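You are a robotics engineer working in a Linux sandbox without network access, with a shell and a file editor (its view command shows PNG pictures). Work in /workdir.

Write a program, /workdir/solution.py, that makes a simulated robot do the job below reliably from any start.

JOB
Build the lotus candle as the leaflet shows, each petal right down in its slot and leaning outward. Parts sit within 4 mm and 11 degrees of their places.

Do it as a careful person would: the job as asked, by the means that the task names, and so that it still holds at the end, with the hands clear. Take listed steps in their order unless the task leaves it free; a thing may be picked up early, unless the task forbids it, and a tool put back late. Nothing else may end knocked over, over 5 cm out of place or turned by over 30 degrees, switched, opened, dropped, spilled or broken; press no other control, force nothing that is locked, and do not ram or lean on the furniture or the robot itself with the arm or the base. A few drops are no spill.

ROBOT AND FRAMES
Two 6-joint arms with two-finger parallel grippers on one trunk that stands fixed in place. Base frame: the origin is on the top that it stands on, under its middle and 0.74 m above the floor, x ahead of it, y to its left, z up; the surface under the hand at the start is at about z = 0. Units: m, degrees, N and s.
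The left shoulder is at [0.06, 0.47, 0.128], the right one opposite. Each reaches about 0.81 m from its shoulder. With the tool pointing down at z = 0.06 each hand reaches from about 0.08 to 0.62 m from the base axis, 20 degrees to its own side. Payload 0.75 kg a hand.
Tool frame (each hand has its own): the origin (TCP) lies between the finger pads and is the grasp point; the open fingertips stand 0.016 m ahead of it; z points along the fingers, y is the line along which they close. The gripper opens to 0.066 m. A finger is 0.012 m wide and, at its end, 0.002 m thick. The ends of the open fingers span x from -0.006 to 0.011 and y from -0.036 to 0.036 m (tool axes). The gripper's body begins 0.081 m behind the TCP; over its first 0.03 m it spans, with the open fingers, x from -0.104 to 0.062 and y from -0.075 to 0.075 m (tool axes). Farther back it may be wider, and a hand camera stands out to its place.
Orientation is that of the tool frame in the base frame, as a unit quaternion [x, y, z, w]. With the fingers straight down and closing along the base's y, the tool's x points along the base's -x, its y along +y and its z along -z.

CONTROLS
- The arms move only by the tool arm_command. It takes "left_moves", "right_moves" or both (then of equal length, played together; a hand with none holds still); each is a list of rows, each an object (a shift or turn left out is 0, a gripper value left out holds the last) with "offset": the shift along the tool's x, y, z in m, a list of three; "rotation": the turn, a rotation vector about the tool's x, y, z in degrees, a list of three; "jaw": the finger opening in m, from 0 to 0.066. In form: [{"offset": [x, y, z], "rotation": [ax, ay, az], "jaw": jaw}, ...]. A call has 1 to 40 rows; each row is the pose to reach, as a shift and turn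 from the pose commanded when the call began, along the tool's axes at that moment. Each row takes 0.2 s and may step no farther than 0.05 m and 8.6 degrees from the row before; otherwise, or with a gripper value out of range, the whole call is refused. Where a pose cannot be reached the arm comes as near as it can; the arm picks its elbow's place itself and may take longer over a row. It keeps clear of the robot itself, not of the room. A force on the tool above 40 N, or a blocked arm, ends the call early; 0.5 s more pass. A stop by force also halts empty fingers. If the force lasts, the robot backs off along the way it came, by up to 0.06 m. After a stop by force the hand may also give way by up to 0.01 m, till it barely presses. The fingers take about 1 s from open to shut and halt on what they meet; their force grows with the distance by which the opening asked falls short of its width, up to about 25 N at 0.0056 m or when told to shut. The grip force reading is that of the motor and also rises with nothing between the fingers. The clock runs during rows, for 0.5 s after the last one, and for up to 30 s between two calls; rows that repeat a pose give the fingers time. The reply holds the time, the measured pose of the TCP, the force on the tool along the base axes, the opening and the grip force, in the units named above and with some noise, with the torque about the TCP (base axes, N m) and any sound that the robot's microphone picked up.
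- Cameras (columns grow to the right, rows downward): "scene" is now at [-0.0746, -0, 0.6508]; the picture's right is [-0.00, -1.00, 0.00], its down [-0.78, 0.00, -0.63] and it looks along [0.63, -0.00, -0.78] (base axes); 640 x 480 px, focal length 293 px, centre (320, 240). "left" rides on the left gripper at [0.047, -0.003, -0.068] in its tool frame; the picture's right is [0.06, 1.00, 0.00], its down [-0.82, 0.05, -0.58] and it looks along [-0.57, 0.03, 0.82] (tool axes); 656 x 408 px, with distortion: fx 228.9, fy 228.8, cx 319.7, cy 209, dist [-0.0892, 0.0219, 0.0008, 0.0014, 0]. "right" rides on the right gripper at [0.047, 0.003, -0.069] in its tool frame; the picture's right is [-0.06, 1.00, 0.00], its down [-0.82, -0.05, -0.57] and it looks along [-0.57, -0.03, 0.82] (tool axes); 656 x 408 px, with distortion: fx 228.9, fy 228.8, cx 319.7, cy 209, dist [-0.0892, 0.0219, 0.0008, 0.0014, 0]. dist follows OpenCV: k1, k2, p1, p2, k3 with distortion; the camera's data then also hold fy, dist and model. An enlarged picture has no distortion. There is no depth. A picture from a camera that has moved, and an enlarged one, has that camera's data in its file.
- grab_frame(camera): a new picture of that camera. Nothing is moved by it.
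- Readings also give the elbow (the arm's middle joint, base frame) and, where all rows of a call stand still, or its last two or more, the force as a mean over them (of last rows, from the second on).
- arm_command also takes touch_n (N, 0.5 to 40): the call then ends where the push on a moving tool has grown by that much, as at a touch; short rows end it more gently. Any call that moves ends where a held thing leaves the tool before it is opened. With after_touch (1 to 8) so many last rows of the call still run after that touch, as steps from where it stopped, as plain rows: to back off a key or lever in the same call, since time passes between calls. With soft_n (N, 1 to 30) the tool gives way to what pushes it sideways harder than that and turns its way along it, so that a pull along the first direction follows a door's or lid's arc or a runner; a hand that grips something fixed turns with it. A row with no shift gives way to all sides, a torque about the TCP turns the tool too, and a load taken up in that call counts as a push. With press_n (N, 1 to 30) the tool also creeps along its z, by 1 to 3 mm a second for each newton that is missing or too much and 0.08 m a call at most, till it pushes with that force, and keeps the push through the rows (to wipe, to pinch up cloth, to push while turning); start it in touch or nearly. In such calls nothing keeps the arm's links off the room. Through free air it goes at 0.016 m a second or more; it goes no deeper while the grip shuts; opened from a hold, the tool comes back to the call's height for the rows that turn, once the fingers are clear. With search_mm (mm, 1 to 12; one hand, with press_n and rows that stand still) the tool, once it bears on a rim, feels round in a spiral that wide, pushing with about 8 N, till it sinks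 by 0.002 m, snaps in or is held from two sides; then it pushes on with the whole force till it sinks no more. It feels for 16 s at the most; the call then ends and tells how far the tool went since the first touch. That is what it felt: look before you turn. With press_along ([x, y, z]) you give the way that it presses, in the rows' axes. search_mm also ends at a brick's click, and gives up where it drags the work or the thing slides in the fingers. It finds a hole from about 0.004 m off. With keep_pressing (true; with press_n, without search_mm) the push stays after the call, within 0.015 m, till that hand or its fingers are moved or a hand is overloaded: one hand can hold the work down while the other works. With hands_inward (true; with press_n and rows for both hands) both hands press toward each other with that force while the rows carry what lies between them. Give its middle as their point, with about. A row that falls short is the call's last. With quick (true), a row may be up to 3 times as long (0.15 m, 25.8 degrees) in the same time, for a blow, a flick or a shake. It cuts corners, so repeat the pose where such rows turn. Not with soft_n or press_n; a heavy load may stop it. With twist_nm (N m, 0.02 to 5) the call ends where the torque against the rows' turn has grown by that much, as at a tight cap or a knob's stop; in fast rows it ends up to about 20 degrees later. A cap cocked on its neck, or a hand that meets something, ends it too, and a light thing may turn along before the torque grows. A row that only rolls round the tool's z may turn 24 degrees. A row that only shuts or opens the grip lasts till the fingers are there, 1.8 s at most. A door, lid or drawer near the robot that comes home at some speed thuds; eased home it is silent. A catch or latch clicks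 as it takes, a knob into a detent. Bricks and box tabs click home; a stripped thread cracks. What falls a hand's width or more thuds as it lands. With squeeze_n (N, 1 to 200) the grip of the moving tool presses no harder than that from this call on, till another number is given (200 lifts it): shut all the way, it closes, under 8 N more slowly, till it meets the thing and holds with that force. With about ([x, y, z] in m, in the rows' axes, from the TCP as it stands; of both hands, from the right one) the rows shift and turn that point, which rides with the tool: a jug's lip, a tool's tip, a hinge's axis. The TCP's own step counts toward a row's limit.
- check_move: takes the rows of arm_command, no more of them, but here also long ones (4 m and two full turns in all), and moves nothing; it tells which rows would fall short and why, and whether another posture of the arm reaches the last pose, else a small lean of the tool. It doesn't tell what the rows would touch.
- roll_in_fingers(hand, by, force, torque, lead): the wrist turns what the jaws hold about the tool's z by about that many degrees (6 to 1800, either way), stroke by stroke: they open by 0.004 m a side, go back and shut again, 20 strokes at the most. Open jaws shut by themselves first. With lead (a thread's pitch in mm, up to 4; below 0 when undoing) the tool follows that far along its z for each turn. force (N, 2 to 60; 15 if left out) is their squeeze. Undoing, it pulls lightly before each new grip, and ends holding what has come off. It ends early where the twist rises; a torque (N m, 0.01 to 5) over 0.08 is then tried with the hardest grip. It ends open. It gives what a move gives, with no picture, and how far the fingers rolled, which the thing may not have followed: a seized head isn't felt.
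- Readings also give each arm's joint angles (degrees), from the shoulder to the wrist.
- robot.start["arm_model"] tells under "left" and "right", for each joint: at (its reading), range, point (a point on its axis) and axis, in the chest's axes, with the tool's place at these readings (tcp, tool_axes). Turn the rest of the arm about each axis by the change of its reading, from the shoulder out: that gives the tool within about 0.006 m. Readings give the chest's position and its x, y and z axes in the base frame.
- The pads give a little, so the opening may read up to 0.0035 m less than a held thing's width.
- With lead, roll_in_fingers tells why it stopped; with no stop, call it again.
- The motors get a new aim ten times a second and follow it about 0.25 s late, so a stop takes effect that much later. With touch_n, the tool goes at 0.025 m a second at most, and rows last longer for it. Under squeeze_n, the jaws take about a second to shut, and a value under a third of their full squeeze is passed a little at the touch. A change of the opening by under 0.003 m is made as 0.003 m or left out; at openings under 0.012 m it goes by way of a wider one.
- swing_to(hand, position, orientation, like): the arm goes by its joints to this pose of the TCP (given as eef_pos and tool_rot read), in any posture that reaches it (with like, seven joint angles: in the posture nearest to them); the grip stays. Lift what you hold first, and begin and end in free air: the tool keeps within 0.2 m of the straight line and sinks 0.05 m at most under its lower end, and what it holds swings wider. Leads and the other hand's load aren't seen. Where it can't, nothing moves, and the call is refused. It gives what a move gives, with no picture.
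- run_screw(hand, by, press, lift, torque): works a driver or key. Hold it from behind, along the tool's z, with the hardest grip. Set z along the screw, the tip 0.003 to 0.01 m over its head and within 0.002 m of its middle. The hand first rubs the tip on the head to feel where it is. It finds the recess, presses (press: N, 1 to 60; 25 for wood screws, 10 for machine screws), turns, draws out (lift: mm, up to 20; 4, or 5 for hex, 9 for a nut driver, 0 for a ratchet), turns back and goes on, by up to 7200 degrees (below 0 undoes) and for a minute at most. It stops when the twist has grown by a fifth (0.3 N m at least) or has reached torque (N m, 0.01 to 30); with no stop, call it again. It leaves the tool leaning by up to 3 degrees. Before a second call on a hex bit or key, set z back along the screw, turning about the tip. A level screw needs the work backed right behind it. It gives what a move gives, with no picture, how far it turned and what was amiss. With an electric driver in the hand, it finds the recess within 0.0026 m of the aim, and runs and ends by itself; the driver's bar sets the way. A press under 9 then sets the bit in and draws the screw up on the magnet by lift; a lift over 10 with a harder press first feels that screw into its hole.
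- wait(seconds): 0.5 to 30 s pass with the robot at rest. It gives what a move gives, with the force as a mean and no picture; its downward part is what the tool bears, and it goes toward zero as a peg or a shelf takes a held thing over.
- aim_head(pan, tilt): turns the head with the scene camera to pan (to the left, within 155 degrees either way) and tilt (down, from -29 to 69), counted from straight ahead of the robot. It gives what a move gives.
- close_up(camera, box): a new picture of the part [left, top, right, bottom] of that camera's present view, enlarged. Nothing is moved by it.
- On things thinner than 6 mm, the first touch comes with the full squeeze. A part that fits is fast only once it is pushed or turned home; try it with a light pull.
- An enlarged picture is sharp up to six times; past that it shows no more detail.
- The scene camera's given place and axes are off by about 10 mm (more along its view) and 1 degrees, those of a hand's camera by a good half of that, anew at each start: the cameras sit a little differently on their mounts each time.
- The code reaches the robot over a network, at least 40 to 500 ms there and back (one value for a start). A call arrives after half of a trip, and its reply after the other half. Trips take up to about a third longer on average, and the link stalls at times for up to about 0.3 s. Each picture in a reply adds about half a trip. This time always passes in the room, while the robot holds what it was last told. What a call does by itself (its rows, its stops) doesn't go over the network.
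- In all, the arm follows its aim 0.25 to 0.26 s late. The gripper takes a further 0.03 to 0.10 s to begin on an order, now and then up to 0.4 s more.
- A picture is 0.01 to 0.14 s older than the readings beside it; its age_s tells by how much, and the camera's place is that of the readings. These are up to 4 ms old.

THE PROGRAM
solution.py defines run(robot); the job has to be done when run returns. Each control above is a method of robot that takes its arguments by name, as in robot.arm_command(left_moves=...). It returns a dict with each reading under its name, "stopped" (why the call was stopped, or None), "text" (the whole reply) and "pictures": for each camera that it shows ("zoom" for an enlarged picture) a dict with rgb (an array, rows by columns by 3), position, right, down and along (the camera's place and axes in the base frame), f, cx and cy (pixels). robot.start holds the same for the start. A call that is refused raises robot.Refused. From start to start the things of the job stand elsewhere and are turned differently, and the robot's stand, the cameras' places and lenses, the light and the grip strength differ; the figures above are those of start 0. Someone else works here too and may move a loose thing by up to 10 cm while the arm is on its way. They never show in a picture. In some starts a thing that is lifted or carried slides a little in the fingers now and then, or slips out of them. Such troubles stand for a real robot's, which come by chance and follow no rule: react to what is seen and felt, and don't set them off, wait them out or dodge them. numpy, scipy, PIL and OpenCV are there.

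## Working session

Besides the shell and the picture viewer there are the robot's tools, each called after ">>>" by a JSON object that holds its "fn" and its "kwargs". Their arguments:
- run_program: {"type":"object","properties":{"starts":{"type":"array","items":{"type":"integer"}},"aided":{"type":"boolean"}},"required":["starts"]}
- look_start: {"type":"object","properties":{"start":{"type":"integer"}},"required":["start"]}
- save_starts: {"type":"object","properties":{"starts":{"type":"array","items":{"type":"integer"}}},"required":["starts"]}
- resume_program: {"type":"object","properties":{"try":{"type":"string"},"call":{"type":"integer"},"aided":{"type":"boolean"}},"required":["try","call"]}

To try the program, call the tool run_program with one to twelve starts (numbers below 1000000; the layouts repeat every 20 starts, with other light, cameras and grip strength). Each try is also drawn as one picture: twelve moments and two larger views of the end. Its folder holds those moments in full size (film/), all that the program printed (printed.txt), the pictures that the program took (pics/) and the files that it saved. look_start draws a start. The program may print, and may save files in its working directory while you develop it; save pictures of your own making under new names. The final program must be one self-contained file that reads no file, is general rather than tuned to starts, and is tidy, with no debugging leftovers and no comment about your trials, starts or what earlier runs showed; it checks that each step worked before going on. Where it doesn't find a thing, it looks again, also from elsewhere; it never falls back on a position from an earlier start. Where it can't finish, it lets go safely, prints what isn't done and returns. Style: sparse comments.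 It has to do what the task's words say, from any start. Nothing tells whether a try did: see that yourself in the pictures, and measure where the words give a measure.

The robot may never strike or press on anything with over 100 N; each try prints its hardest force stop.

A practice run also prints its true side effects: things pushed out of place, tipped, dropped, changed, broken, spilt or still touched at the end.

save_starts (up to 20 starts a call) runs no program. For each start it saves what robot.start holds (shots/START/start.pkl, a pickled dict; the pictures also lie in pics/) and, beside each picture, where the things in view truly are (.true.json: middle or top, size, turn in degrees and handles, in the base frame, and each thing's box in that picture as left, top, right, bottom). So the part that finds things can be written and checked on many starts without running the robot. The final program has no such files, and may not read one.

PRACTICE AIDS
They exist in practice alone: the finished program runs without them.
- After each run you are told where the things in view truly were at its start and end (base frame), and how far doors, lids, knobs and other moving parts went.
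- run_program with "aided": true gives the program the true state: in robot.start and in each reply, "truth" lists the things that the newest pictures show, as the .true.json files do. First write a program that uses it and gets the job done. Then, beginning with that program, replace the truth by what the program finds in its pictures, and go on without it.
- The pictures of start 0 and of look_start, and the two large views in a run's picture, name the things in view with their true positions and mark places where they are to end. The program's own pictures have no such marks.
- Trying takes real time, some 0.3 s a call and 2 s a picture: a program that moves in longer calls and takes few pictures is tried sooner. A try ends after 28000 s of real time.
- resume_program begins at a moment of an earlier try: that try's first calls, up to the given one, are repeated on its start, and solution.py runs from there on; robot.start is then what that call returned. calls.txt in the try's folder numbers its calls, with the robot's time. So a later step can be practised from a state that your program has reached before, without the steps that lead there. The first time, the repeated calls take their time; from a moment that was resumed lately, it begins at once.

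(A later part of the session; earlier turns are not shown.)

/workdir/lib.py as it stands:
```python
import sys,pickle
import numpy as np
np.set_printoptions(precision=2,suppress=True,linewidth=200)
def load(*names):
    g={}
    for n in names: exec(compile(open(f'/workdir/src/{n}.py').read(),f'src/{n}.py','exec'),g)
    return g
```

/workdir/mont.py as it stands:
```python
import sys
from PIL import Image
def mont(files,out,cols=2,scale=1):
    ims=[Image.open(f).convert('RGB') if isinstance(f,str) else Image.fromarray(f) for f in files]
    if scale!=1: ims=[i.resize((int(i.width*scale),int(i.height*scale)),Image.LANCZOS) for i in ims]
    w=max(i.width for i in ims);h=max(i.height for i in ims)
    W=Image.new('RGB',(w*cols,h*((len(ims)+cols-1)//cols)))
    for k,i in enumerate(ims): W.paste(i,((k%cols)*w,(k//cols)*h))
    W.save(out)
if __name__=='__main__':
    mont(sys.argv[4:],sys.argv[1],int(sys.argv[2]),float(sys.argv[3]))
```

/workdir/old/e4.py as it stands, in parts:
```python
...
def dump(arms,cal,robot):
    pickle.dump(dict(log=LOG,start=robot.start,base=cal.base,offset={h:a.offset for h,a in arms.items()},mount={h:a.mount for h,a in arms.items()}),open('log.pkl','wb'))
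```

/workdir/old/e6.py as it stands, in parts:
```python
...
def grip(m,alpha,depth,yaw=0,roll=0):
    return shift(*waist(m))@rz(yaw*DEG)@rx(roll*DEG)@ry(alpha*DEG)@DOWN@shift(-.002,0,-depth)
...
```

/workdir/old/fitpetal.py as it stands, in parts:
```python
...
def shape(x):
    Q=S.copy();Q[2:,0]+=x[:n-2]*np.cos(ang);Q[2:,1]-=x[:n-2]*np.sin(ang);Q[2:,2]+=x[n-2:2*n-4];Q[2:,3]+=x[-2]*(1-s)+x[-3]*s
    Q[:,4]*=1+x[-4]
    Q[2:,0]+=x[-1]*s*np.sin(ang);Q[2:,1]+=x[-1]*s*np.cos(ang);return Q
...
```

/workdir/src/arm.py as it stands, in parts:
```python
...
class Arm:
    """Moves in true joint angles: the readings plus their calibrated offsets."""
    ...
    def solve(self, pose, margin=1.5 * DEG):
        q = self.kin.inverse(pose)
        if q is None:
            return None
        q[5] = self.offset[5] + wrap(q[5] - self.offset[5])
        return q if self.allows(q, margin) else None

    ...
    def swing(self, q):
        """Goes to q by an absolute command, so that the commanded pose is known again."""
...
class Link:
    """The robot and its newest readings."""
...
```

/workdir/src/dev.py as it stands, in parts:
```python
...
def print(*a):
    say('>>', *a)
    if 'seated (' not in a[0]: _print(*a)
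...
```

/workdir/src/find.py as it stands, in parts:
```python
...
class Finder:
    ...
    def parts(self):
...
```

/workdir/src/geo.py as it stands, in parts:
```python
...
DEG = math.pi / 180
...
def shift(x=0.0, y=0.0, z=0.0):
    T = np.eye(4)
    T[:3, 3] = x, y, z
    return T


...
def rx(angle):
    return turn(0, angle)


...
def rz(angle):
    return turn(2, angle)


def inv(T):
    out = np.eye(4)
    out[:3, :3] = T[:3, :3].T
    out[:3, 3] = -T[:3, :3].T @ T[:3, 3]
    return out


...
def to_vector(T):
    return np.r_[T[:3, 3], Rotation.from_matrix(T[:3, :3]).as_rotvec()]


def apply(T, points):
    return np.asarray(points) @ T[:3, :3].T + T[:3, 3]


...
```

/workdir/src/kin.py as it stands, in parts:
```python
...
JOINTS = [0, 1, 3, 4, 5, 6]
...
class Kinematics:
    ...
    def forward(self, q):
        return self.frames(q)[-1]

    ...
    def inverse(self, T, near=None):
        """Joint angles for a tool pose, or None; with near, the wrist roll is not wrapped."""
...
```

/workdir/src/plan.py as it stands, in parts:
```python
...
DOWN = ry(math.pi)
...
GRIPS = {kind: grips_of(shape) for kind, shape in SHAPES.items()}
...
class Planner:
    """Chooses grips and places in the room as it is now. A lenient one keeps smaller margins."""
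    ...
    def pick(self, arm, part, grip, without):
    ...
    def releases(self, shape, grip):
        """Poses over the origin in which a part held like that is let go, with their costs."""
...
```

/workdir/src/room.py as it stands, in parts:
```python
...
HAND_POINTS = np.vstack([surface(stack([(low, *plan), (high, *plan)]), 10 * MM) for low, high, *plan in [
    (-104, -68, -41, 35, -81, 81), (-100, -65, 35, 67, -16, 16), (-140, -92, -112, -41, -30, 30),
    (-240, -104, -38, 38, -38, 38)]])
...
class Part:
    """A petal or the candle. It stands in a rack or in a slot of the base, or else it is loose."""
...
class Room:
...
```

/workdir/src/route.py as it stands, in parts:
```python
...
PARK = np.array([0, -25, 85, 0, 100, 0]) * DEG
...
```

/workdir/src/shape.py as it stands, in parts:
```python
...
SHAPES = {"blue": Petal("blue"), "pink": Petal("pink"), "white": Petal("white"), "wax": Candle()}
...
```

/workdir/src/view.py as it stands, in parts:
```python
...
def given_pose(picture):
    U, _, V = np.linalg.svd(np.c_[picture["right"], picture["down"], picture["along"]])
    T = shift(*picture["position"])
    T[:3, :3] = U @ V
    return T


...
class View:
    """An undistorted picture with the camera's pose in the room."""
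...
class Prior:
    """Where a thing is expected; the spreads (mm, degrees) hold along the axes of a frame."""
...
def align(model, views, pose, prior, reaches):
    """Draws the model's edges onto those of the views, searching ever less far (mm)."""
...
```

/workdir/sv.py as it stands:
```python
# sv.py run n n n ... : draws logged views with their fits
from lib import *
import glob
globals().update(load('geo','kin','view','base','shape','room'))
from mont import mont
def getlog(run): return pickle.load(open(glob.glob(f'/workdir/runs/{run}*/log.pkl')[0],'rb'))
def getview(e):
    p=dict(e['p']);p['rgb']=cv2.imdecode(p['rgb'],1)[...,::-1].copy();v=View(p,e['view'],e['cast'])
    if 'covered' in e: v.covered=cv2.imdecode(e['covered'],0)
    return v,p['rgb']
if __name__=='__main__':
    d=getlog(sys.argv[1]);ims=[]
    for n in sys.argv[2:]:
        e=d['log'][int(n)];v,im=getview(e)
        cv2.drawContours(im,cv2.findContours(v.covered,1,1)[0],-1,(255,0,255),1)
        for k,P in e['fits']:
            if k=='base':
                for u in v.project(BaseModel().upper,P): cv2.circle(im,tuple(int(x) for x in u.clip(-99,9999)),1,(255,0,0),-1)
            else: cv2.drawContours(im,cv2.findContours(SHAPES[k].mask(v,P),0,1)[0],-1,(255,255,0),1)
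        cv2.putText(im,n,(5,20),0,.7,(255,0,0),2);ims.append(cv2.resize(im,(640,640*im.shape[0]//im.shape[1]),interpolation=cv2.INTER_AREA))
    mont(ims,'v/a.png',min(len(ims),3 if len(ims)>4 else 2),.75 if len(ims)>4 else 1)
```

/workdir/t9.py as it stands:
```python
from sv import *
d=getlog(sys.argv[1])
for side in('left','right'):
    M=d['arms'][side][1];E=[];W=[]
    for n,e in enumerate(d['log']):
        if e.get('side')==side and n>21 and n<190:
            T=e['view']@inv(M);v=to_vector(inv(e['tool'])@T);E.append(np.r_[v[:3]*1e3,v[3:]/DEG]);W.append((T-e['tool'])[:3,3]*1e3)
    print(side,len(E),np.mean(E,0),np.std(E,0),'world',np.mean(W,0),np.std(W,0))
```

```bash
cd /workdir && python t9.py 017_start10; python t9.py 017_start16; grep -v "follow_base\|not where\|base 0\.\|seat (\|part 0.9\|part 1.0\|^.*sits" runs/017_start10/dev.txt | awk 'NR>75' | cut -c1-190 | head -90
```

```text
left 56 [-0.11 -0.15  0.14  0.02  0.08 -0.02] [0.34 0.35 0.29 0.07 0.08 0.05] world [-0.34  0.19 -0.19] [0.2  0.25 0.29]
right 41 [-0.08  0.13  0.16  0.02  0.06  0.01] [0.41 0.36 0.22 0.04 0.09 0.05] world [ 0.36 -0.   -0.05] [0.32 0.31 0.25]
left 44 [ 0.01  0.79  0.28 -0.06  0.04  0.01] [0.6  0.57 0.85 0.07 0.07 0.07] world [-0.45 -0.75 -0.19] [0.46 0.54 0.9 ]
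right 87 [ 0.24 -0.19  0.12 -0.07  0.    0.04] [0.59 0.43 0.29 0.06 0.07 0.06] world [ 0.16  0.43 -0.01] [0.36 0.52 0.32]
 623.9 #290   jaw 54.0 -> 54.2
 626.2 #291 plan 2s right L [46.1 159.6 2.0|-30.0 53.9 0.0]->('blue', 0) p-20 k0.0 c0.1 open13
 645.9 #296 plan 3s right L [44.6 161.0 1.5|-30.5 52.4 -0.4]->('blue', 0) p-20 k0.0 c0.1 open13
 660.7 #302   jaw 0.0 -> 39.8
 662.8 #303   glide miss [ 0.3  1.1 -4.2]
 662.8 #304   v112 part 0.88 n80 [0.1 0.3 -0.0|0.2 0.1 0.3]
 677.9 #312   jaw 54.0 -> 53.8
 680.2 #314 >> The blue petal is seated (4 of 19).
 680.2 #314 plan 2s left R [326.0 162.3 7.9|0.5 3.4 -0.2]->('blue', 3) p0 k0.0 c0.2 open13
 700.4 #321   jaw 0.0 -> 39.6
 715.5 #328   v121 part 0.79 n73 [0.2 -0.1 0.0|0.2 0.3 0.3]
 720.3 #330   glide miss [-0.3  0.2  2.8]
 723.3 #332   jaw 54.0 -> 53.6
 725.7 #334 >> The blue petal is seated (5 of 19).
 725.7 #334 plan 2s left R [396.2 110.0 8.1|0.7 3.5 -0.0]->('blue', 1) p0 k0.0 c0.2 open13
 744.0 #340   jaw 0.0 -> 39.6
 754.7 #346   v127 part 0.76 n72 [0.3 0.3 0.3|0.2 0.5 0.5]
 764.2 #352   v128 part 0.87 n53 [0.3 -0.0 -0.1|0.9 -0.5 1.4]
 766.7 #353   jaw 54.0 -> 53.6
 769.0 #355 >> The blue petal is seated (6 of 19).
 769.0 #355 plan 4s left L [114.5 16.5 1.5|-141.9 52.9 0.0]->('table', ('blue', 7)) p-90 k0.0 c0.9 open13
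 787.5 #362   jaw 0.0 -> 39.8
 789.6 #364   v131 part 0.86 n84 [-0.3 0.8 -0.6|-0.4 -0.6 0.1]
 789.6 #364 lay [46.1 149.6 2.8|-30.0 53.9 0.0]
 789.6 #364 >> Trouble: no free way for the left arm
 789.6 #364 recover 
 798.1 #366 lay [46.1 149.6 2.8|-30.0 53.9 0.0]
 798.1 #366 >> Trouble: no free way for the left arm
 798.1 #366 recover 
 805.8 #368 lay [46.1 149.6 2.8|-30.0 53.9 0.0]
 827.6 #373   jaw 54.0 -> 53.8
 840.4 #383 survey 8s v135 2 blL(80,131) blL(294,-430) piR(285,-367) piR(355,-370) piR(352,-440) piR(358,-300) piL(199,-285) piL(234,-438) whR(422,-294) whR(415,-451) whR(418,-399) whR(420,-
 840.4 #383 examine 
 864.3 #387    part_at 0.98
 864.3 #387 identify 0s [136, 137] ('[45.0 150.4 1.6|-30.5 53.5 -0.5]', False)
 864.3 #387 examine 
 880.2 #393    part_at 0.87
 880.2 #393 identify 0s [138, 139] ('[260.5 -422.3 36.9|-10.9 -40.4 179.8]', False)
 880.2 #393 plan 2s right L [45.0 150.4 1.6|-30.5 53.5 -0.5]->('blue', 7) p-20 k0.0 c0.1 open13
 896.2 #398   jaw 0.0 -> 39.8
 898.3 #399   glide miss [ 0.   0.2 -5.7]
 913.3 #408   jaw 54.0 -> 53.6
 915.6 #410 >> The blue petal is seated (7 of 19).
 915.6 #410 plan 1s None
 915.6 #410 plan 1s None
 924.4 #412 >> Not seated: blue petal 6, pink petal 2, pink petal 4, pink petal 6, pink petal 1, pink petal 3, pink petal 5, white petal 1, white petal 2, white petal 3, white petal 4, candl
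```

```bash
cd /workdir && sed -n 1,12p runs/017_start16/calls.txt | cut -c1-300; python - <<'E'
from lib import *
globals().update(load('geo','kin','view'))
for s in (0,10,16,5):
    st=pickle.load(open(f'shots/{s}/start.pkl','rb'))
    print(s,st['chest position'],st['chest axes'])
    for side in('left','right'):
        k=Kinematics(st,side);m=st['arm_model'][side]
        if s in(0,16): print(m['point'],m['tcp'],m['at'])
        q=np.array(st[side+'_joint angles'])[JOINTS]*DEG
        print(side,k.shoulder*1e3,k.upper,k.fore,k.hand,(k.forward(q)[:3,3]-st[side+'_eef_pos'])*1e3)
print({k:v for k,v in st['pictures']['left'].items() if k!='rgb'})
E
```

```text
1 2.2 s swing_to
2 4.1 s swing_to
3 4.6 s close_up
4 5.2 s close_up
5 5.8 s close_up
6 6.3 s close_up
7 7.1 s close_up
8 15.5 s arm_command
9 19.0 s arm_command
10 19.4 s close_up
11 24.2 s arm_command
12 24.6 s close_up
0 [0.0, -0.0002, 0.1281] [[1.0, -0.0002, 0.0], [0.0002, 1.0, 0.0], [0.0, 0.0, 1.0]]
[[0.06, 0.47, -0.048], [0.06, 0.47, 0.0], [0.06, 0.47, 0.0], [0.1271, 0.3888, 0.2872], [0.2545, 0.2346, 0.2919], [0.3182, 0.1576, 0.2943], [0.3173, 0.1585, 0.1896]] [0.3165, 0.1593, 0.0946] [50.43, 8.93, 0.0, 79.71, 0.09, 92.08, 50.34]
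left [ 60.  470.  128.1] 0.3059079763589044 0.3000384308717801 0.19971447118323699 [-0.13  0.14  0.46]
[[0.06, -0.47, -0.048], [0.06, -0.47, 0.0], [0.06, -0.47, 0.0], [0.1496, -0.3559, 0.2693], [0.2727, -0.1991, 0.2851], [0.3342, -0.1206, 0.2931], [0.3332, -0.1219, 0.1883]] [0.3323, -0.123, 0.0933] [51.87, 17.09, 0.0, 68.37, 0.03, 95.44, 51.79]
right [  60.  -470.   128.1] 0.30589125518719884 0.30001614956531925 0.19982344707265964 [-0.33  0.12 -0.2 ]
10 [-0.0, -0.0, 0.1279] [[1.0, -0.0002, 0.0], [0.0002, 1.0, 0.0], [0.0, 0.0, 1.0]]
left [ 60.  470.  127.9] 0.3058506498276569 0.30005686127799175 0.19972636280671616 [ 0.3  0.2 -0.6]
right [  60.  -470.   127.9] 0.30587397731745664 0.3000039333075485 0.19971264356569915 [-0.42  0.51 -0.14]
16 [-0.0001, 0.0001, 0.1278] [[1.0, -0.0002, 0.0], [0.0002, 1.0, 0.0], [0.0, 0.0, 1.0]]
[[0.06, 0.47, -0.048], [0.06, 0.47, 0.0], [0.06, 0.47, 0.0], [0.1957, 0.2703, 0.1878], [0.3011, 0.1153, 0.2575], [0.3538, 0.0378, 0.2923], [0.3529, 0.0391, 0.1876]] [0.3521, 0.0402, 0.0926] [55.79, 40.9, 0.0, 28.71, 0.03, 111.26, 55.62]
left [ 60.  470.  127.8] 0.30588138223827877 0.29995351306494145 0.19972165631197833 [-0.02  0.17 -0.06]
[[0.06, -0.47, -0.048], [0.06, -0.47, 0.0], [0.06, -0.47, 0.0], [0.1287, -0.4119, 0.2924], [0.2814, -0.2828, 0.2937], [0.3578, -0.2183, 0.2943], [0.3568, -0.2191, 0.1896]] [0.356, -0.22, 0.0946] [40.21, 5.87, 0.0, 83.75, -0.03, 91.1, 40.15]
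right [  60.  -470.   127.8] 0.3059298285555039 0.29995229620724695 0.19971534743228922 [-0.12 -0.14 -0.66]
5 [0.0001, 0.0, 0.1279] [[1.0, -0.0002, 0.0], [0.0002, 1.0, 0.0], [0.0, 0.0, 1.0]]
left [ 60.  470.  127.9] 0.30592059427243534 0.29997378218771054 0.19971725013127936 [0.3  0.25 0.18]
right [  60.  -470.   127.9] 0.3059047400744225 0.2999954999662495 0.19971544757479326 [ 0.01 -0.19 -0.2 ]
{'position': array([0.27, 0.16, 0.33]), 'right': array([-0.06,  1.  ,  0.01]), 'down': array([0.82, 0.04, 0.57]), 'along': array([ 0.57,  0.04, -0.82]), 'f': 228.9, 'cx': 319.7, 'cy': 209.0, 'fy': 228.8, 'dist': array([-0.09,  0.02,  0.  ,  0.  ,  0.  ]), 'model': 'radial', 'age_s': 0.097}
```

```bash
cd /workdir && cat > t9.py <<'E'
from sv import *
d=getlog(sys.argv[1]);s=int(sys.argv[1].split('start')[1])%20
st=pickle.load(open(f'shots/{s}/start.pkl','rb'))
for side in('left','right'):
    k=Kinematics(st,side);off=d['arms'][side][0];M0=None
    for n,e in enumerate(d['log']):
        if e.get('side')==side and n>21 and n<int(sys.argv[2]):
            q=k.inverse(e['tool'])-off;T=k.forward(q);M=inv(T)@given_pose(e['p'])
            if M0 is None: M0=M
            v=to_vector(M@inv(M0));print(side,n,e['call'],np.round(q/DEG),v[:3]*1e3,v[3:]/DEG,'w',T[:3,:3]@v[:3]*1e3)
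E
python t9.py 017_start10 50; ls runs/017_start10/pics | sed -n 20,30p; cat runs/017_start10/pics/$(ls runs/017_start10/pics | grep json | sed -n 20p)
```

```text
left 22 57 [ 51.  -1. 123.   1.  75. -50.] [-0.  0. -0.] [0. 0. 0.] w [ 0. -0.  0.]
left 23 59 [  6. -26. 156.  44.  56. -21.] [ 0.12  0.44 -0.58] [ 0.07 -0.1   0.13] w [-0.12  0.69  0.21]
left 24 61 [ 47.  15.  98. -16.  55. -85.] [-0.57 -0.38 -0.44] [0.1  0.08 0.15] w [-0.79 -0.08  0.2 ]
left 25 63 [  33.   41.   54.    9.  100. -146.] [-0.65  0.02 -0.12] [0.1  0.11 0.03] w [-0.58 -0.03  0.31]
left 26 65 [  80.   16.   97.   -0.   67. -160.] [-0.77  0.49 -0.33] [ 0.23  0.02 -0.02] w [-0.81  0.42  0.32]
left 27 67 [  96.    2.  128.  -52.   36. -144.] [-0.7   0.97 -0.44] [ 0.19 -0.07  0.11] w [-0.86  0.87 -0.36]
left 35 95 [ 43.  -2. 120.   8.  59.  45.] [-0.04  0.63 -0.14] [ 0.07 -0.13  0.05] w [-0.02  0.64  0.06]
left 36 101 [  70.   35.   52.   -7.   93. -172.] [-0.62  0.4  -0.31] [ 0.16 -0.01  0.02] w [-0.67  0.35  0.25]
left 37 102 [  70.   35.   52.   -7.   93. -172.] [-0.67  0.47 -0.32] [ 0.16 -0.01  0.02] w [-0.76  0.36  0.25]
left 38 104 [  71.   35.   69.   -8.   74. -169.] [-0.87  0.49 -0.17] [0.18 0.   0.09] w [-0.85  0.54  0.05]
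left 39 109 [  72.   34.   71.   -9.   72. -170.] [-0.83  0.44 -0.47] [0.22 0.03 0.09] w [-0.83  0.56  0.33]
left 40 111 [  71.   35.   72.   -9.   70. -169.] [-0.83  0.43 -0.37] [0.2  0.03 0.13] w [-0.8   0.56  0.24]
left 41 114 [  72.   32.   70.   -8.   75. -170.] [-0.86  0.29 -0.39] [ 0.17 -0.02  0.05] w [-0.7   0.65  0.28]
right 28 72 [ 73.  41.  57. -14.  70.  77.] [0. 0. 0.] [0. 0. 0.] w [-0.  0. -0.]
right 29 78 [  63.   20.   80.    4.  104. -139.] [0.89 0.78 0.13] [-0.04  0.19  0.11] w [ 1.06 -0.46 -0.27]
right 30 79 [  63.   20.   80.    4.  104. -139.] [0.86 0.79 0.05] [-0.03  0.2   0.11] w [ 1.07 -0.45 -0.19]
right 31 81 [  64.   24.   90.    2.   90. -139.] [0.88 0.94 0.32] [0.01 0.24 0.06] w [ 1.11 -0.64 -0.35]
right 32 84 [  64.   24.   91.    2.   89. -139.] [0.91 0.86 0.1 ] [-0.04  0.21  0.12] w [ 1.14 -0.49 -0.18]
right 33 87 [  65.   26.   91.    2.   88. -139.] [0.87 0.58 0.  ] [0.03 0.22 0.1 ] w [ 1.01 -0.21 -0.14]
right 34 90 [  65.   26.   84.    1.   95. -139.] [1.   0.38 0.07] [0.11 0.2  0.09] w [ 1.03 -0.02 -0.28]
right 42 119 [ 70.  45.  53. -24.  67.  78.] [-0.22 -0.24  1.06] [-0.01 -0.14  0.11] w [ 0.67 -0.11 -0.87]
right 43 124 [ 55.  13.  93. -11.  46.  40.] [ 0.07 -0.38 -0.07] [0.07 0.06 0.08] w [ 0.06 -0.39 -0.03]
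right 44 125 [ 55.  13.  93. -11.  46.  40.] [-0.07 -0.4  -0.12] [0.06 0.05 0.09] w [ 0.17 -0.38  0.09]
right 47 133 [53. 12. 94. -3. 45. 29.] [-0.07 -0.1   0.11] [ 0.   -0.01 -0.02] w [ 0.14 -0.03 -0.08]
right 48 134 [53. 12. 94. -3. 45. 29.] [-0.3  -0.   -0.02] [-0.01 -0.03 -0.01] w [0.25 0.09 0.15]
015_zoom.png
018_zoom.json
018_zoom.png
020_zoom.json
020_zoom.png
023_zoom.json
023_zoom.png
026_zoom.json
026_zoom.png
028_zoom.json
028_zoom.png
{"position": [0.2481, -0.2232, 0.1962], "right": [-0.5357, -0.6295, -0.5628], "down": [-0.8415, 0.3426, 0.4177], "along": [-0.0701, 0.6974, -0.7133], "f": 329.9, "cx": 336.6, "cy": 334.7, "age_s": 0.042}
```

```bash
cd /workdir && python sv.py 017_start10 138 139 135 134; cat t7.py; cat t5.py
```

```text
from lib import *
import collections
globals().update(load('geo','kin','view','base','shape','room','find','arm','plan'))
class R: pass
for s,pt in((16,(.194,-.482)),(10,(.232,-.441))):
    r=R();r.start=pickle.load(open(f'shots/{s}/start.pkl','rb'));link=Link(r);arms=[Arm(link,h) for h in('left','right')]
    parts,racks,leaf,B=pickle.load(open(f'v/room{s}.pkl','rb'))
    room=Room([a.kin.shoulder*[1,1,0] for a in arms]);room.base,room.racks,room.leaflet=B,racks,leaf
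    ps=[Part(SHAPES[k],P,rk) for k,P,rk in parts];p=min(ps,key=lambda p:norm(p.middle[:2]-pt));room.parts=[p];p.examined=True
    print(s,p.pose[:3],apply(inv(racks[0]),p.middle),apply(inv(racks[1]),p.middle))
    pl=Planner(room,arms);arm=arms[1];C=collections.Counter();tight,_=pl.maps(p)
    for g in GRIPS['pink']:
        tool=p.pose@g.pose
        if tool[2,2]>-.45: continue
        tool=moved(tool,[0,0,pl.over_floor(tool,g)])
        if g.at(inv(p.pose)@tool).spare()<1.5e-3: C['spare']+=1;continue
        q=arm.solve(tool,4*DEG)
        if q is None: C['ik']+=1;continue
        if folds_onto_itself(arm,q): C['fold']+=1;continue
        if not all(arm.allows(arm.kin.inverse(T,q),4*DEG) for T in[tool@shift(z=-.04),moved(tool,[0,0,.025])]): C['exit']+=1;continue
        if tight.clearance(apply(tool,finger_points(g.opening)))<0: C['finger']+=1;continue
        if tight.clearance(apply(tool,HAND_POINTS))<.005: C['body']+=1;continue
        if tight.clearance(arm_points(arm,q))<.005: C['fore']+=1;continue
        C['ok']+=1;print(round(g.pitch/DEG),g.cost,q/DEG,list(c for c,_ in pl.releases(p.shape,g)))
    print(C)
from lib import *
import time,glob
t0=time.time()
globals().update(load('geo','kin','view','base','shape','room','find','arm','plan'))
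print('load',time.time()-t0,{k:(len(g),len(SEATING_GRIPS[k])) for k,g in GRIPS.items()},len(FINGER_POINTS),len(HAND_POINTS))
class R: pass
STEPS = [[("blue", i) for i in (0, 2, 4, 6)], [("blue", i) for i in (1, 3, 5, 7)],[("pink", i) for i in (1, 3, 5)], [("pink", i) for i in (0, 2, 4)],[("white", i) for i in range(4)], [("wax", 0)]]
for s in map(int,sys.argv[1:]):
    r=R();r.start=pickle.load(open(f'shots/{s}/start.pkl','rb'));link=Link(r);arms=[Arm(link,h) for h in('left','right')]
    parts,racks,leaf,B=pickle.load(open(f'v/room{s}.pkl','rb'))
    room=Room([a.kin.shoulder*[1,1,0] for a in arms]);room.base,room.racks,room.leaflet=B,racks,leaf
    room.parts=[Part(SHAPES[k],P,rk) for k,P,rk in parts if abs(P[1,3])<.6]
    for p in room.parts:p.examined=True
    print('start',s,B[:2,3]*1e3);out=[];t0=time.time()
    for n in range(24):
        todo=[[x for x in st if x not in room.seated] for st in STEPS];todo=[t for t in todo if t]
        if not todo:break
        slots=todo[0];later=[x for t in todo[1:] for x in t if x[0]==slots[0][0]]
        pl=Planner(room,arms);h=pl.next_hop(slots,later)
        if h is None: out.append('STUCK %s %s'%(slots,[np.round(p.middle*1e3) for p in room.parts if not p.slot and p.shape.kind==slots[0][0]]));break
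        tag='%s%s%s p%d k%.1f c%.1f'%(h.arm.side[0].upper(),'r' if h.part.racked else 'o','>%s%d'%(h.slot[0][0],h.slot[1]) if h.slot else '>T',h.grip.pitch/DEG,h.grip.cost,h.cost)
        if h.slot: h.part.slot=h.slot;h.part.pose=room.seat(h.slot)
        else:
            c,P=pl.laying(h.arm,h.part,h.grip,[h.goal] if h.goal else slots);sh=h.part.shape;m=apply(P,sh.middle)
            h.part.pose=shift(m[0],m[1])@rz(math.atan2(-P[0,1],P[1,1]))@sh.resting(ry(sh.rest));h.part.racked=False;tag+=' (%d,%d)'%(m[0]*1e3,m[1]*1e3)
        if h.cost>1.5 or not h.slot: out.append(tag)
    print('  ',' | '.join(out),'%.0fs'%(time.time()-t0))
```

View /workdir/v/a.png

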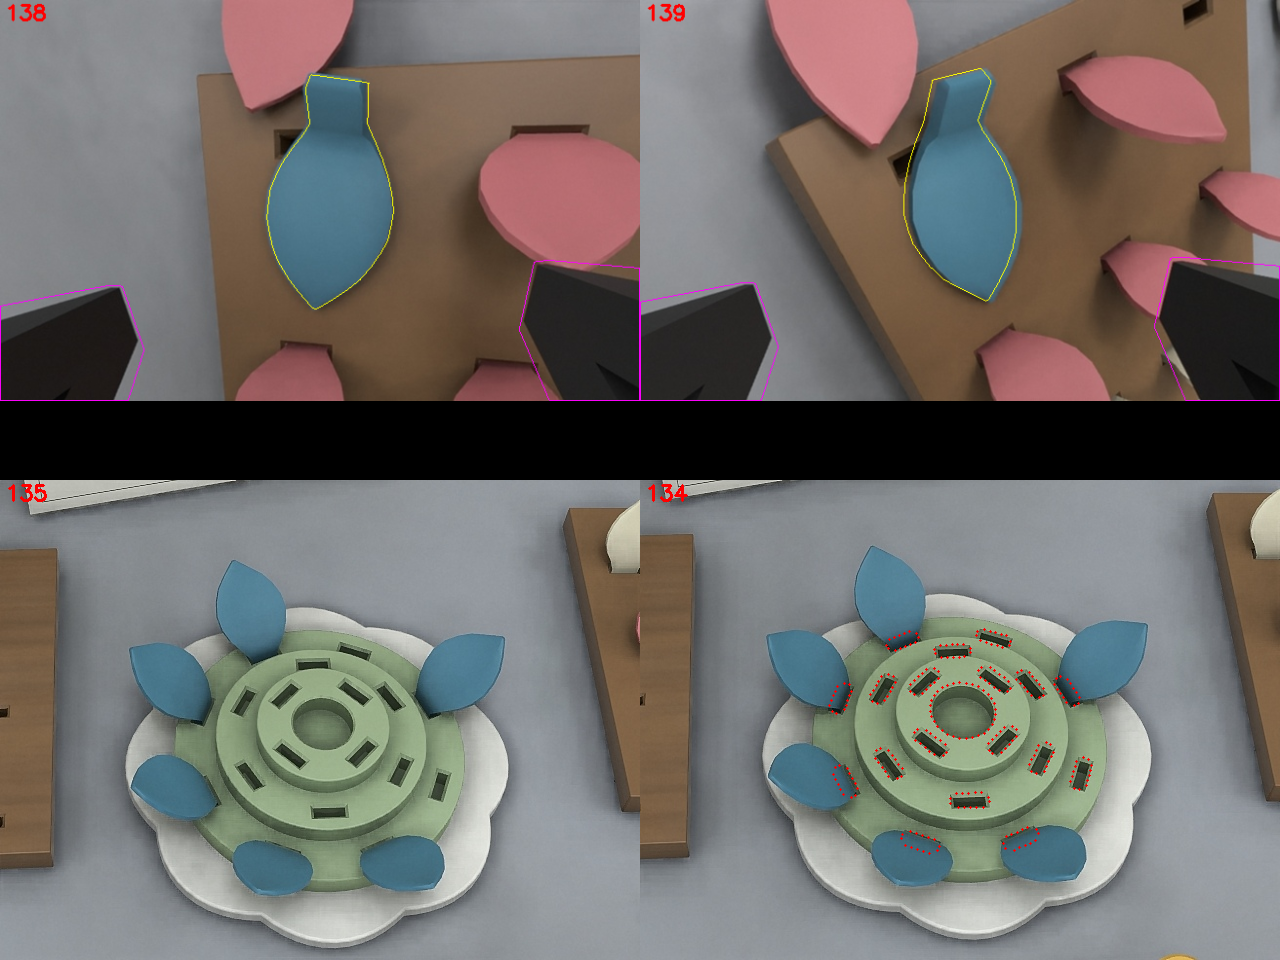

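```bash
cd /workdir && cat > rr.py <<'E'
# helpers: rebuild room/arms from a logged run
from lib import *
import glob,collections,time
globals().update(load('geo','kin','view','base','shape','room','find','arm','calib','plan','route','eyes'))
from mont import mont
def getlog(run): return pickle.load(open(glob.glob(f'/workdir/runs/{run}*/log.pkl')[0],'rb'))
def getview(e):
    p=dict(e['p']);p['rgb']=cv2.imdecode(p['rgb'],1)[...,::-1].copy();v=View(p,e['view'],e['cast'])
    if 'covered' in e: v.covered=cv2.imdecode(e['covered'],0)
    return v,p['rgb']
class R: pass
def mkarms(s,d=None):
    r=R();r.start=pickle.load(open(f'/workdir/shots/{s%20}/start.pkl','rb'));link=Link(r);arms=[Arm(link,h) for h in('left','right')]
    if d:
        for a in arms: a.offset,a.mount,a.cast=d['arms'][a.side][:3]
    return arms
def mkroom(e,arms):
    room=Room([a.kin.shoulder*[1,1,0] for a in arms]);room.base,room.racks,room.leaflet=e['base'],list(e['racks']),e['leaflet'];room.clutter=0.
    for k,P,rk,sl,ex in e['parts']:
        p=Part(SHAPES[k],P,rk);p.slot,p.examined=sl,ex;room.parts.append(p)
    return room
def sh(T): return '[%.1f %.1f %.1f|%.1f %.1f %.1f]' % (*(T[:3, 3] * 1e3), *(Rotation.from_matrix(T[:3, :3]).as_euler('ZYX') / DEG))
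E
cat > t10.py <<'E'
from rr import *
d=getlog('017_start10');arms=mkarms(10,d);room=mkroom(d['room'],arms)
p=[p for p in room.parts if p.shape.kind=='blue' and not p.slot][0]
for len_ in(False,True):
    pl=Planner(room,arms,len_)
    H=[(h,list(pl.releases(p.shape,h.grip))) for g in GRIPS['blue'] for h in [pl.pick(arms[1],p,g,p)] if h]
    print(len(H),[(round(h.grip.pitch/DEG),round(h.grip.width*1e3),len(r)) for h,r in H][:40])
for run in('017_start10','017_start16','016_start0'):
    d=getlog(run);L=d['log']
    for n in range(len(L)-1):
        a,b=L[n],L[n+1]
        if a['fits'] and b['fits'] and a['fits'][-1][0]!='base' and np.allclose(a['fits'][-1][1],b['fits'][-1][1]):
            k,P=a['fits'][-1];S=SHAPES[k];vs=[getview(a)[0],getview(b)[0]]
            f=align(S,vs,P,Prior(P,10,20),[4,3,2,1.5,1,.6,.4])
            one=[align(S,[v],P,Prior(P,10,20),[4,3,2,1.5,1,.6,.4]) for v in vs]
            print(run,n,a['side'],k,apply(f.pose,S.middle)*1e3,'low %.1f'%(apply(f.pose,S.corners)[...,2].min()*1e3),'%.2f'%f.score,[ (apply(o.pose,S.middle)-apply(f.pose,S.middle))*1e3 for o in one])
E
python t10.py
```

```text
0 []
0 []
017_start10 22 left blue [202.14 299.93   6.51] low -1.8 0.91 [array([0.06, 0.11, 0.15]), array([-0.13,  0.29,  0.47])]
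017_start10 24 left blue [437.81 176.41  24.57] low 5.5 0.89 [array([ 0.08,  0.06, -0.36]), array([-0.36, -0.08, -0.  ])]
017_start10 26 left blue [83.09 -7.15  8.77] low 0.1 0.93 [array([ 0.07,  0.1 , -0.24]), array([-0.06,  0.01,  0.43])]
017_start10 74 left blue [202.01 299.72   6.09] low -2.3 0.94 [array([0.21, 0.12, 0.52]), array([-0.2,  0.3,  0.5])]
017_start10 76 left blue [437.03 175.97  24.47] low 5.6 0.91 [array([ 0.12, -0.07, -0.67]), array([-0.22, -0.07, -0.01])]
017_start10 78 left blue [83.84 -7.49  8.52] low 0.1 0.96 [array([ 0.08,  0.04, -0.1 ]), array([0.05, 0.21, 0.23])]
017_start10 80 right blue [ 296.45 -429.38   24.93] low 23.1 0.76 [array([-0.39,  0.13, -1.55]), array([ 0.62,  0.35, -0.92])]
017_start10 136 left blue [ 78.91 130.73   8.26] low 0.2 0.96 [array([-0.03,  0.09, -0.03]), array([-0.16,  0.12,  0.16])]
017_start10 138 right blue [ 296.47 -429.42   24.71] low 22.9 0.81 [array([-0.35,  0.12, -1.09]), array([ 0.5 ,  0.14, -0.51])]
017_start16 22 left blue [573.77 141.97   5.35] low -3.0 0.96 [array([-0.03,  0.03, -0.52]), array([0.02, 0.12, 0.2 ])]
017_start16 96 right pink [ 197.79 -478.22    6.73] low -0.2 0.81 [array([-0.38,  0.25,  1.02]), array([0.1 , 0.11, 0.  ])]
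017_start16 136 right pink [ 197.96 -478.28    6.68] low -0.3 0.82 [array([-0.49,  0.22,  1.15]), array([ 0.06,  0.22, -0.15])]
017_start16 142 right pink [ 197.75 -478.3     6.99] low 0.3 0.83 [array([-0.25,  0.22,  0.76]), array([ 0.12,  0.29, -0.21])]
017_start16 148 right pink [ 197.85 -478.18    6.74] low -0.2 0.79 [array([-0.48,  0.14,  1.31]), array([0.22, 0.1 , 0.11])]
017_start16 154 right pink [ 197.61 -478.45    7.08] low 0.4 0.85 [array([-0.12,  0.13,  0.49]), array([ 0.36,  0.41, -0.22])]
017_start16 160 right pink [ 197.82 -478.26    6.59] low -0.2 0.78 [array([-0.47,  0.16,  1.34]), array([ 0.21,  0.15, -0.02])]
017_start16 166 right pink [ 197.7  -478.28    7.04] low 0.3 0.77 [array([-0.31,  0.2 ,  0.94]), array([ 0.21,  0.35, -0.4 ])]
017_start16 172 right pink [ 197.93 -478.27    6.6 ] low -0.5 0.78 [array([-0.62, -0.03,  1.13]), array([0.2 , 0.12, 0.11])]
017_start16 178 right pink [ 197.55 -478.43    6.74] low 0.0 0.78 [array([-0.18,  0.19,  0.84]), array([ 0.49,  0.27, -0.  ])]
017_start16 184 right pink [ 197.92 -478.25    6.74] low -0.0 0.80 [array([-0.39,  0.27,  1.29]), array([ 0.12,  0.17, -0.17])]
017_start16 190 right pink [ 198.1  -478.28    6.7 ] low -0.2 0.82 [array([-0.37,  0.34,  1.19]), array([-0.01,  0.17, -0.22])]
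017_start16 196 right pink [ 197.61 -478.25    6.79] low 0.1 0.80 [array([-0.19,  0.18,  0.85]), array([ 0.46,  0.32, -0.01])]
017_start16 202 right pink [ 198.01 -478.23    6.61] low -0.5 0.79 [array([-0.65,  0.16,  1.31]), array([ 0.09,  0.08, -0.07])]
017_start16 208 right pink [ 197.68 -478.31    6.51] low -0.4 0.80 [array([-0.43,  0.5 ,  1.14]), array([0.36, 0.09, 0.39])]
017_start16 214 right pink [ 197.68 -478.4     7.08] low 0.3 0.82 [array([-0.1 ,  0.16,  0.55]), array([ 0.29,  0.37, -0.39])]
017_start16 220 right pink [ 197.61 -478.38    6.74] low 0.0 0.80 [array([-0.25,  0.15,  0.66]), array([ 0.29,  0.22, -0.11])]
016_start0 22 left blue [311.49 401.21   8.42] low 0.0 0.92 [array([ 0.09, -0.06,  0.17]), array([0.05, 0.09, 0.14])]
016_start0 24 left blue [492.2  236.41   8.58] low 0.2 0.97 [array([ 0.13, -0.14, -0.22]), array([ 0.05,  0.14, -0.29])]
016_start0 180 right wax [198.77 -82.94  57.48] low -0.6 0.80 [array([-0.12,  0.1 ,  0.93]), array([-0.08, -0.44,  0.3 ])]
```

```bash
cd /workdir && grep -n "identify\|plan\|Trouble\|miss\|jaw 0" runs/017_start16/dev.txt | sed -n 28,52p | cut -c1-150; python - <<'E'
from rr import *
d=getlog('017_start16')
for m in d['moves']:
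    if 'end' in m and np.abs(m['end']-m['goal']).max()>1.5*DEG and m['call']<330: print(m['call'],m['side'],np.round(m['start']/DEG),np.round(m['goal']/DEG),np.round((m['end']-m['goal'])/DEG,1))
E
grep -n "check_move" -r old src | head
```

```text
124: 390.4 #190   jaw 0.0 -> 39.5
130: 410.2 #199   glide miss [ 0.1 -2.2  3. ]
131: 411.7 #200   glide miss [ 0.1  1.3 -1.6]
134: 415.4 #203   glide miss [ 0.  -0.1  2.1]
140: 429.2 #212   glide miss [ 0.5 -0.2  2.9]
144: 429.2 #213 plan 2s left R [202.9 231.8 7.8|15.8 3.3 -0.3]->('blue', 1) p9 k0.3 c0.8 open13
146: 450.5 #220   jaw 0.0 -> 40.3
158: 473.6 #234 plan 1s left R [221.5 164.2 8.0|15.9 3.4 -0.0]->('blue', 5) p-29 k1.3 c3.0 open13
160: 485.6 #238   jaw 0.0 -> 38.0
169: 508.0 #249   glide miss [-1.3 -0.2 -5.2]
173: 508.0 #250 plan 4s left L [545.8 169.2 1.6|-44.6 53.2 -0.4]->('table', ('blue', 7)) p-99 k0.0 c0.5 open13
175: 528.9 #257   jaw 0.0 -> 39.8
180: 550.4 #264   glide miss [ 0.8 -2.7  2.3]
181: 550.4 #264 plan 0s right L [110.4 93.9 2.0|-60.0 53.9 -0.0]->('blue', 7) p-30 k0.0 c0.4 open13
183: 568.7 #270   jaw 0.0 -> 39.8
184: 570.8 #271   glide miss [-1.  -2.  -2.7]
194: 588.1 #281   glide miss [-0.8 -1.5 -2.8]
202: 612.3 #294 identify 0s [96, 97] ('[212.1 -442.7 2.1|-113.1 68.0 -1.2]', False)
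203: 612.3 #294 plan 3s right R [231.6 -298.8 7.9|5.7 2.9 0.7]->('pink', 1) p-10 k0.0 c0.0 open13
205: 627.9 #298   jaw 0.0 -> 35.9
213: 648.6 #311   glide miss [ 0.9  0.5 -1.8]
214: 650.2 #312   glide miss [ 0.1 -0.4 -2. ]
217: 655.3 #316   glide miss [1.7 1.8 4.4]
224: 663.9 #322 plan 3s right R [236.1 -369.0 7.9|6.7 2.8 0.8]->('pink', 3) p-10 k0.0 c0.0 open13
226: 678.1 #327   jaw 0.0 -> 35.9
165 left [ 70.  52.  36.   1.  80. -97.] [ 70.  53.  37.   1.  80. -97.] [ 0.   0.3 -1.5 -0.1  0.7  0.1]
250 left [ 63.  50.  45.  19.  59. -55.] [ 28.  29.  98.  59.  14. -69.] [-0.1  0.4 -0.4 -2.2  0.3  2.6]
```

```bash
cd /workdir && grep -n "identify\|plan\|Trouble\|miss\|jaw 0" runs/017_start16/dev.txt | sed -n 60,84p | cut -c1-150; python - <<'E'
from rr import *
d=getlog('017_start16')
n=0
for m in d['moves']:
    if 'end' in m and np.abs(m['end']-m['goal']).max()>1.5*DEG and m['call']>330 and n<14: n+=1;print(m['call'],m['side'],np.round(m['start']/DEG),np.round(m['goal']/DEG),np.round((m['end']-m['goal'])/DEG,1))
E

```

```text
292: 778.0 #378   glide miss [0.8 0.6 1.9]
296: 778.0 #379 plan 1s right R [301.4 -294.2 7.9|5.0 2.9 0.8]->('pink', 4) p-10 k0.3 c1.2 open13
298: 788.4 #383   jaw 0.0 -> 36.1
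322: 817.8 #398   glide miss [ 1.2 -1.   2.6]
329: 822.3 #402 plan 1s None
330: 822.3 #402 plan 4s right L [212.1 -442.7 2.1|-113.1 68.0 -1.2]->('table', ('pink', 2)) p-89 k0.3 c3.3 open13
332: 838.6 #406   glide miss [ 6.1 13.5 55.2]
333: 841.1 #407   glide miss [ 3.1 12.9 62.5]
334: 844.0 #408   glide miss [-1.  12.2 72.9]
335: 845.9 #409   jaw 0.0 -> 0.0
337: 850.6 #411   glide miss [ 0.3 10.7 67.9]
338: 850.6 #411 >> Trouble: the grip missed the pink petal
344: 876.0 #425 identify 1s [136, 137] ('[212.2 -442.7 2.0|-112.4 67.9 -0.6]', False)
345: 876.0 #425 plan 1s None
346: 876.0 #425 plan 4s right L [212.2 -442.7 2.0|-112.4 67.9 -0.6]->('table', ('pink', 2)) p-89 k0.3 c3.3 open13
348: 894.5 #430   glide miss [ 4.   9.6 58.7]
349: 897.2 #431   glide miss [ 1.7  9.  73.4]
350: 900.8 #432   glide miss [-4.1  4.7 79.5]
351: 902.8 #433   jaw 0.0 -> 0.0
353: 907.8 #435   glide miss [-5.2  4.7 73. ]
354: 907.8 #435 >> Trouble: the grip missed the pink petal
360: 933.0 #449 identify 0s [142, 143] ('[212.2 -442.7 2.0|-112.1 68.1 -0.1]', False)
361: 933.0 #449 plan 1s None
362: 933.0 #449 plan 4s right L [212.2 -442.7 2.0|-112.1 68.1 -0.1]->('table', ('pink', 2)) p-89 k0.3 c3.3 open13
364: 947.9 #453   glide miss [-2.2  1.3 81.5]
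402 right [  56.   24.   80.   -6.   86. -169.] [ 21. -17. 147. -14.  68. -31.] [-0.1 -1.1 -1.6 -0.1  2.7 -0.6]
404 right [ 21. -18. 145. -14.  71. -32.] [ 19. -12. 152. -17.  58. -30.] [ 2.1 -6.1 -6.7  2.6 12.9 -2.3]
405 right [ 21. -18. 146. -14.  71. -32.] [ 19. -12. 152. -17.  58. -30.] [ 2.9 -6.9 -7.8  3.2 16.3 -2.1]
406 right [ 22. -19. 144. -14.  74. -32.] [ 19. -12. 152. -17.  58. -30.] [ 3.2 -7.  -8.9  3.4 19.3 -2.6]
407 right [ 22. -19. 143. -14.  77. -33.] [ 19. -12. 152. -17.  58. -30.] [  3.3  -7.1 -10.4   3.7  23.5  -2.7]
410 right [ 22. -19. 142. -13.  81. -33.] [ 22. -17. 147. -15.  69. -31.] [  2.7  -2.  -11.6   1.9  21.   -1.1]
411 right [ 24. -19. 135. -13.  90. -32.] [ 24. -20. 134. -13.  91. -33.] [  1.6   2.2 -14.2   0.2  17.6  -0.8]
425 right [-27.  -1. 133.  10.  83.  89.] [ 22. -17. 147. -15.  68. -31.] [ 0.7 -2.3 -1.8 -0.1  4.6 -0.2]
428 right [ 22. -19. 145. -15.  73. -31.] [ 19. -12. 152. -17.  58. -29.] [ 3.1 -7.4 -6.9  2.6 14.7 -1.8]
429 right [ 22. -19. 145. -15.  73. -31.] [ 19. -12. 152. -17.  58. -29.] [ 3.3 -7.6 -7.7  2.1 17.6 -1.6]
430 right [ 22. -19. 144. -15.  76. -31.] [ 19. -12. 152. -17.  58. -29.] [ 3.7 -8.3 -9.7  2.2 22.5 -1.5]
431 right [ 23. -20. 142. -15.  81. -31.] [ 19. -12. 152. -17.  58. -29.] [  3.6  -8.3 -10.2   1.9  25.6  -1.5]
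434 right [ 23. -20. 142. -15.  84. -31.] [ 22. -17. 147. -15.  69. -30.] [  2.9  -3.4 -11.    0.8  22.8   0. ]
435 right [ 25. -20. 136. -14.  92. -30.] [ 25. -20. 136. -14.  92. -30.] [  3.1   1.7 -14.9  -0.9  19.6   0.4]
```

```bash
cd /workdir
cat > src/e7.py <<'E'


def run(robot):
    import pickle
    link = Link(robot)
    arms = [Arm(link, s) for s in ("left", "right")]
    for a in arms:
        a.swing(PARK)
    rng = np.random.default_rng(0)
    out = []
    for arm in arms[::-1]:
        n = 0
        while n < (420 if arm.side == "right" else 120):
            r = rng.uniform(0.07, 0.27) if n % 4 else rng.uniform(0.25, 0.55)
            az = rng.uniform(-10, 100) * DEG * -arm.kin.sign * -1
            p = arm.kin.shoulder * [1, 1, 0] + [r * math.cos(az), r * math.sin(az), rng.uniform(0.0, 0.14) * rng.uniform(0, 1)]
            d = rng.uniform(0, 2 * math.pi)
            T = shift(*p) @ rz(d) @ rx(rng.uniform(0, 60) * DEG) @ rz(rng.uniform(0, 2 * math.pi)) @ DOWN
            q = arm.solve(T, 3 * DEG)
            if q is None or abs(q[5]) > 150 * DEG or apply(T, HAND_POINTS)[:, 2].min() < 0:
                continue
            n += 1
            origin = inv(arm.kin.forward(arm.command))
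            rows = []
            for s in (0.25, 0.5, 0.75, 1):
                v = to_vector(origin @ arm.kin.forward(arm.command + (q - arm.command) * s))
                rows.append({"offset": v[:3].tolist(), "rotation": (v[3:] / DEG).tolist()})
            try:
                rep = robot.check_move(**{arm.side + "_moves": rows})
                out.append((arm.side, q, rep["text"]))
            except robot.Refused as e:
                out.append((arm.side, q, "REFUSED " + str(e)))
    pickle.dump(out, open("checks.pkl", "wb"))
    print(rep.keys())
E
cd src && cat geo.py kin.py view.py base.py shape.py room.py find.py arm.py calib.py plan.py route.py e7.py > ../solution.py
```

```text
(no output)
```

>>> {"fn": "run_program", "kwargs": {"starts": [16]}}

```text
start 16: the program ran to its end; ended at 221 s after 542 calls; force stops 0; side effects: none; picture: runs/018_start16/film.png
truly, at the start (base frame, m): lotus base middle [0.35, -0.088, 0.026], turned -99.0 degrees; lotus petal middle [0.221, 0.233, 0.035], turned -75.0 degrees; lotus petal middle [0.239, 0.166, 0.035], turned -75.0 degrees; lotus petal middle [0.258, 0.098, 0.035], turned -75.0 degrees; lotus petal middle [0.288, 0.252, 0.035], turned -75.0 degrees; lotus petal middle [0.307, 0.184, 0.035], turned -75.0 degrees; lotus petal middle [0.325, 0.117, 0.035], turned -75.0 degrees; lotus petal middle [0.569, 0.14, 0.002], turned -134.0 degrees; lotus petal middle [0.388, 0.153, 0.035], turned -75.0 degrees; lotus petal middle [0.243, -0.302, 0.039], turned -86.0 degrees; lotus petal middle [0.248, -0.372, 0.039], turned -86.0 degrees; lotus petal middle [0.195, -0.476, 0.002], turned 158.0 degrees; lotus petal middle [0.313, -0.297, 0.039], turned -86.0 degrees; lotus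 petal middle [0.318, -0.367, 0.039], turned -86.0 degrees; lotus petal middle [0.322, -0.437, 0.039], turned -86.0 degrees; lotus petal middle [0.376, -0.284, 0.038], turned -86.0 degrees
truly, at the end (base frame, m): lotus base middle [0.35, -0.088, 0.026], turned -99.0 degrees; lotus petal middle [0.221, 0.233, 0.035], turned -75.0 degrees; lotus petal middle [0.239, 0.166, 0.035], turned -75.0 degrees; lotus petal middle [0.258, 0.098, 0.035], turned -75.0 degrees; lotus petal middle [0.288, 0.252, 0.035], turned -75.0 degrees; lotus petal middle [0.307, 0.184, 0.035], turned -75.0 degrees; lotus petal middle [0.325, 0.117, 0.035], turned -75.0 degrees; lotus petal middle [0.569, 0.14, 0.002], turned -134.0 degrees; lotus petal middle [0.388, 0.153, 0.035], turned -75.0 degrees; lotus petal middle [0.243, -0.302, 0.039], turned -86.0 degrees; lotus petal middle [0.248, -0.372, 0.039], turned -86.0 degrees; lotus petal middle [0.195, -0.476, 0.002], turned 158.0 degrees; lotus petal middle [0.313, -0.297, 0.039], turned -86.0 degrees; lotus petal middle [0.318, -0.367, 0.039], turned -86.0 degrees; lotus petal middle [0.322, -0.437, 0.039], turned -86.0 degrees; lotus petal middle [0.376, -0.284, 0.038], turned -86.0 degrees
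dict_keys(['stopped', 'text', 'left hand would fall short', 'pictures'])
```

```bash
cd /workdir && python - <<'E'
from rr import *
import re
o=pickle.load(open('runs/018_start16/checks.pkl','rb'))
C=collections.Counter(re.sub(r'-?\d+\.?\d*','N',t) for _,_,t in o)
for t,n in C.most_common(14): print(n,repr(t[:420]))
E
```

```text
323 'every row is in reach'
93 "right hand would fall short: row N (row N: the arm would meet the robot's body; short by N m and N degrees; no clear posture reaches the last pose from here)"
46 "right hand would fall short: row N (row N: the arm would meet the robot's body; short by N m and N degrees; no clear posture reaches the last pose from here; it does with the tool turned by [N, N, N] degrees about the base axes)"
26 "left hand would fall short: row N (row N: the arm would meet the robot's body; short by N m and N degrees; no clear posture reaches the last pose from here)"
17 'right hand would fall short: row N (row N: joint N at its end (N is at the shoulder); short by N m and N degrees; another posture of the arm reaches the last pose)'
7 'left hand would fall short: row N (row N: joint N at its end (N is at the shoulder); short by N m and N degrees; another posture of the arm reaches the last pose)'
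7 "left hand would fall short: row N (row N: the arm would meet the robot's body; short by N m and N degrees; no clear posture reaches the last pose from here; it does with the tool turned by [N, N, N] degrees about the base axes)"
5 'right hand would fall short: row N, N (row N: joint N at its end (N is at the shoulder); short by N m and N degrees; another posture of the arm reaches the last pose)'
4 'right hand would fall short: row N (row N: joint N at its end (N is at the shoulder); short by N m and N degrees; no clear posture reaches the last pose from here; it does with the tool turned by [N, N, N] degrees about the base axes)'
4 "right hand would fall short: row N, N (row N: the arm would meet the robot's body; short by N m and N degrees; no clear posture reaches the last pose from here)"
2 'right hand would fall short: row N, N (row N: joint N at its end (N is at the shoulder); short by N m and N degrees; no clear posture reaches the last pose from here; it does with the tool turned by [N, N, N] degrees about the base axes)'
2 'left hand would fall short: row N, N (row N: joint N at its end (N is at the shoulder); short by N m and N degrees; another posture of the arm reaches the last pose)'
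1 'right hand would fall short: row N, N (row N: joint N at its end (N is at the shoulder); short by N m and N degrees; no clear posture reaches the last pose from here)'
1 'left hand would fall short: row N, N (row N: joint N at its end (N is at the shoulder); short by N m and N degrees; no clear posture reaches the last pose from here; it does with the tool turned by [N, N, N] degrees about the base axes)'
```

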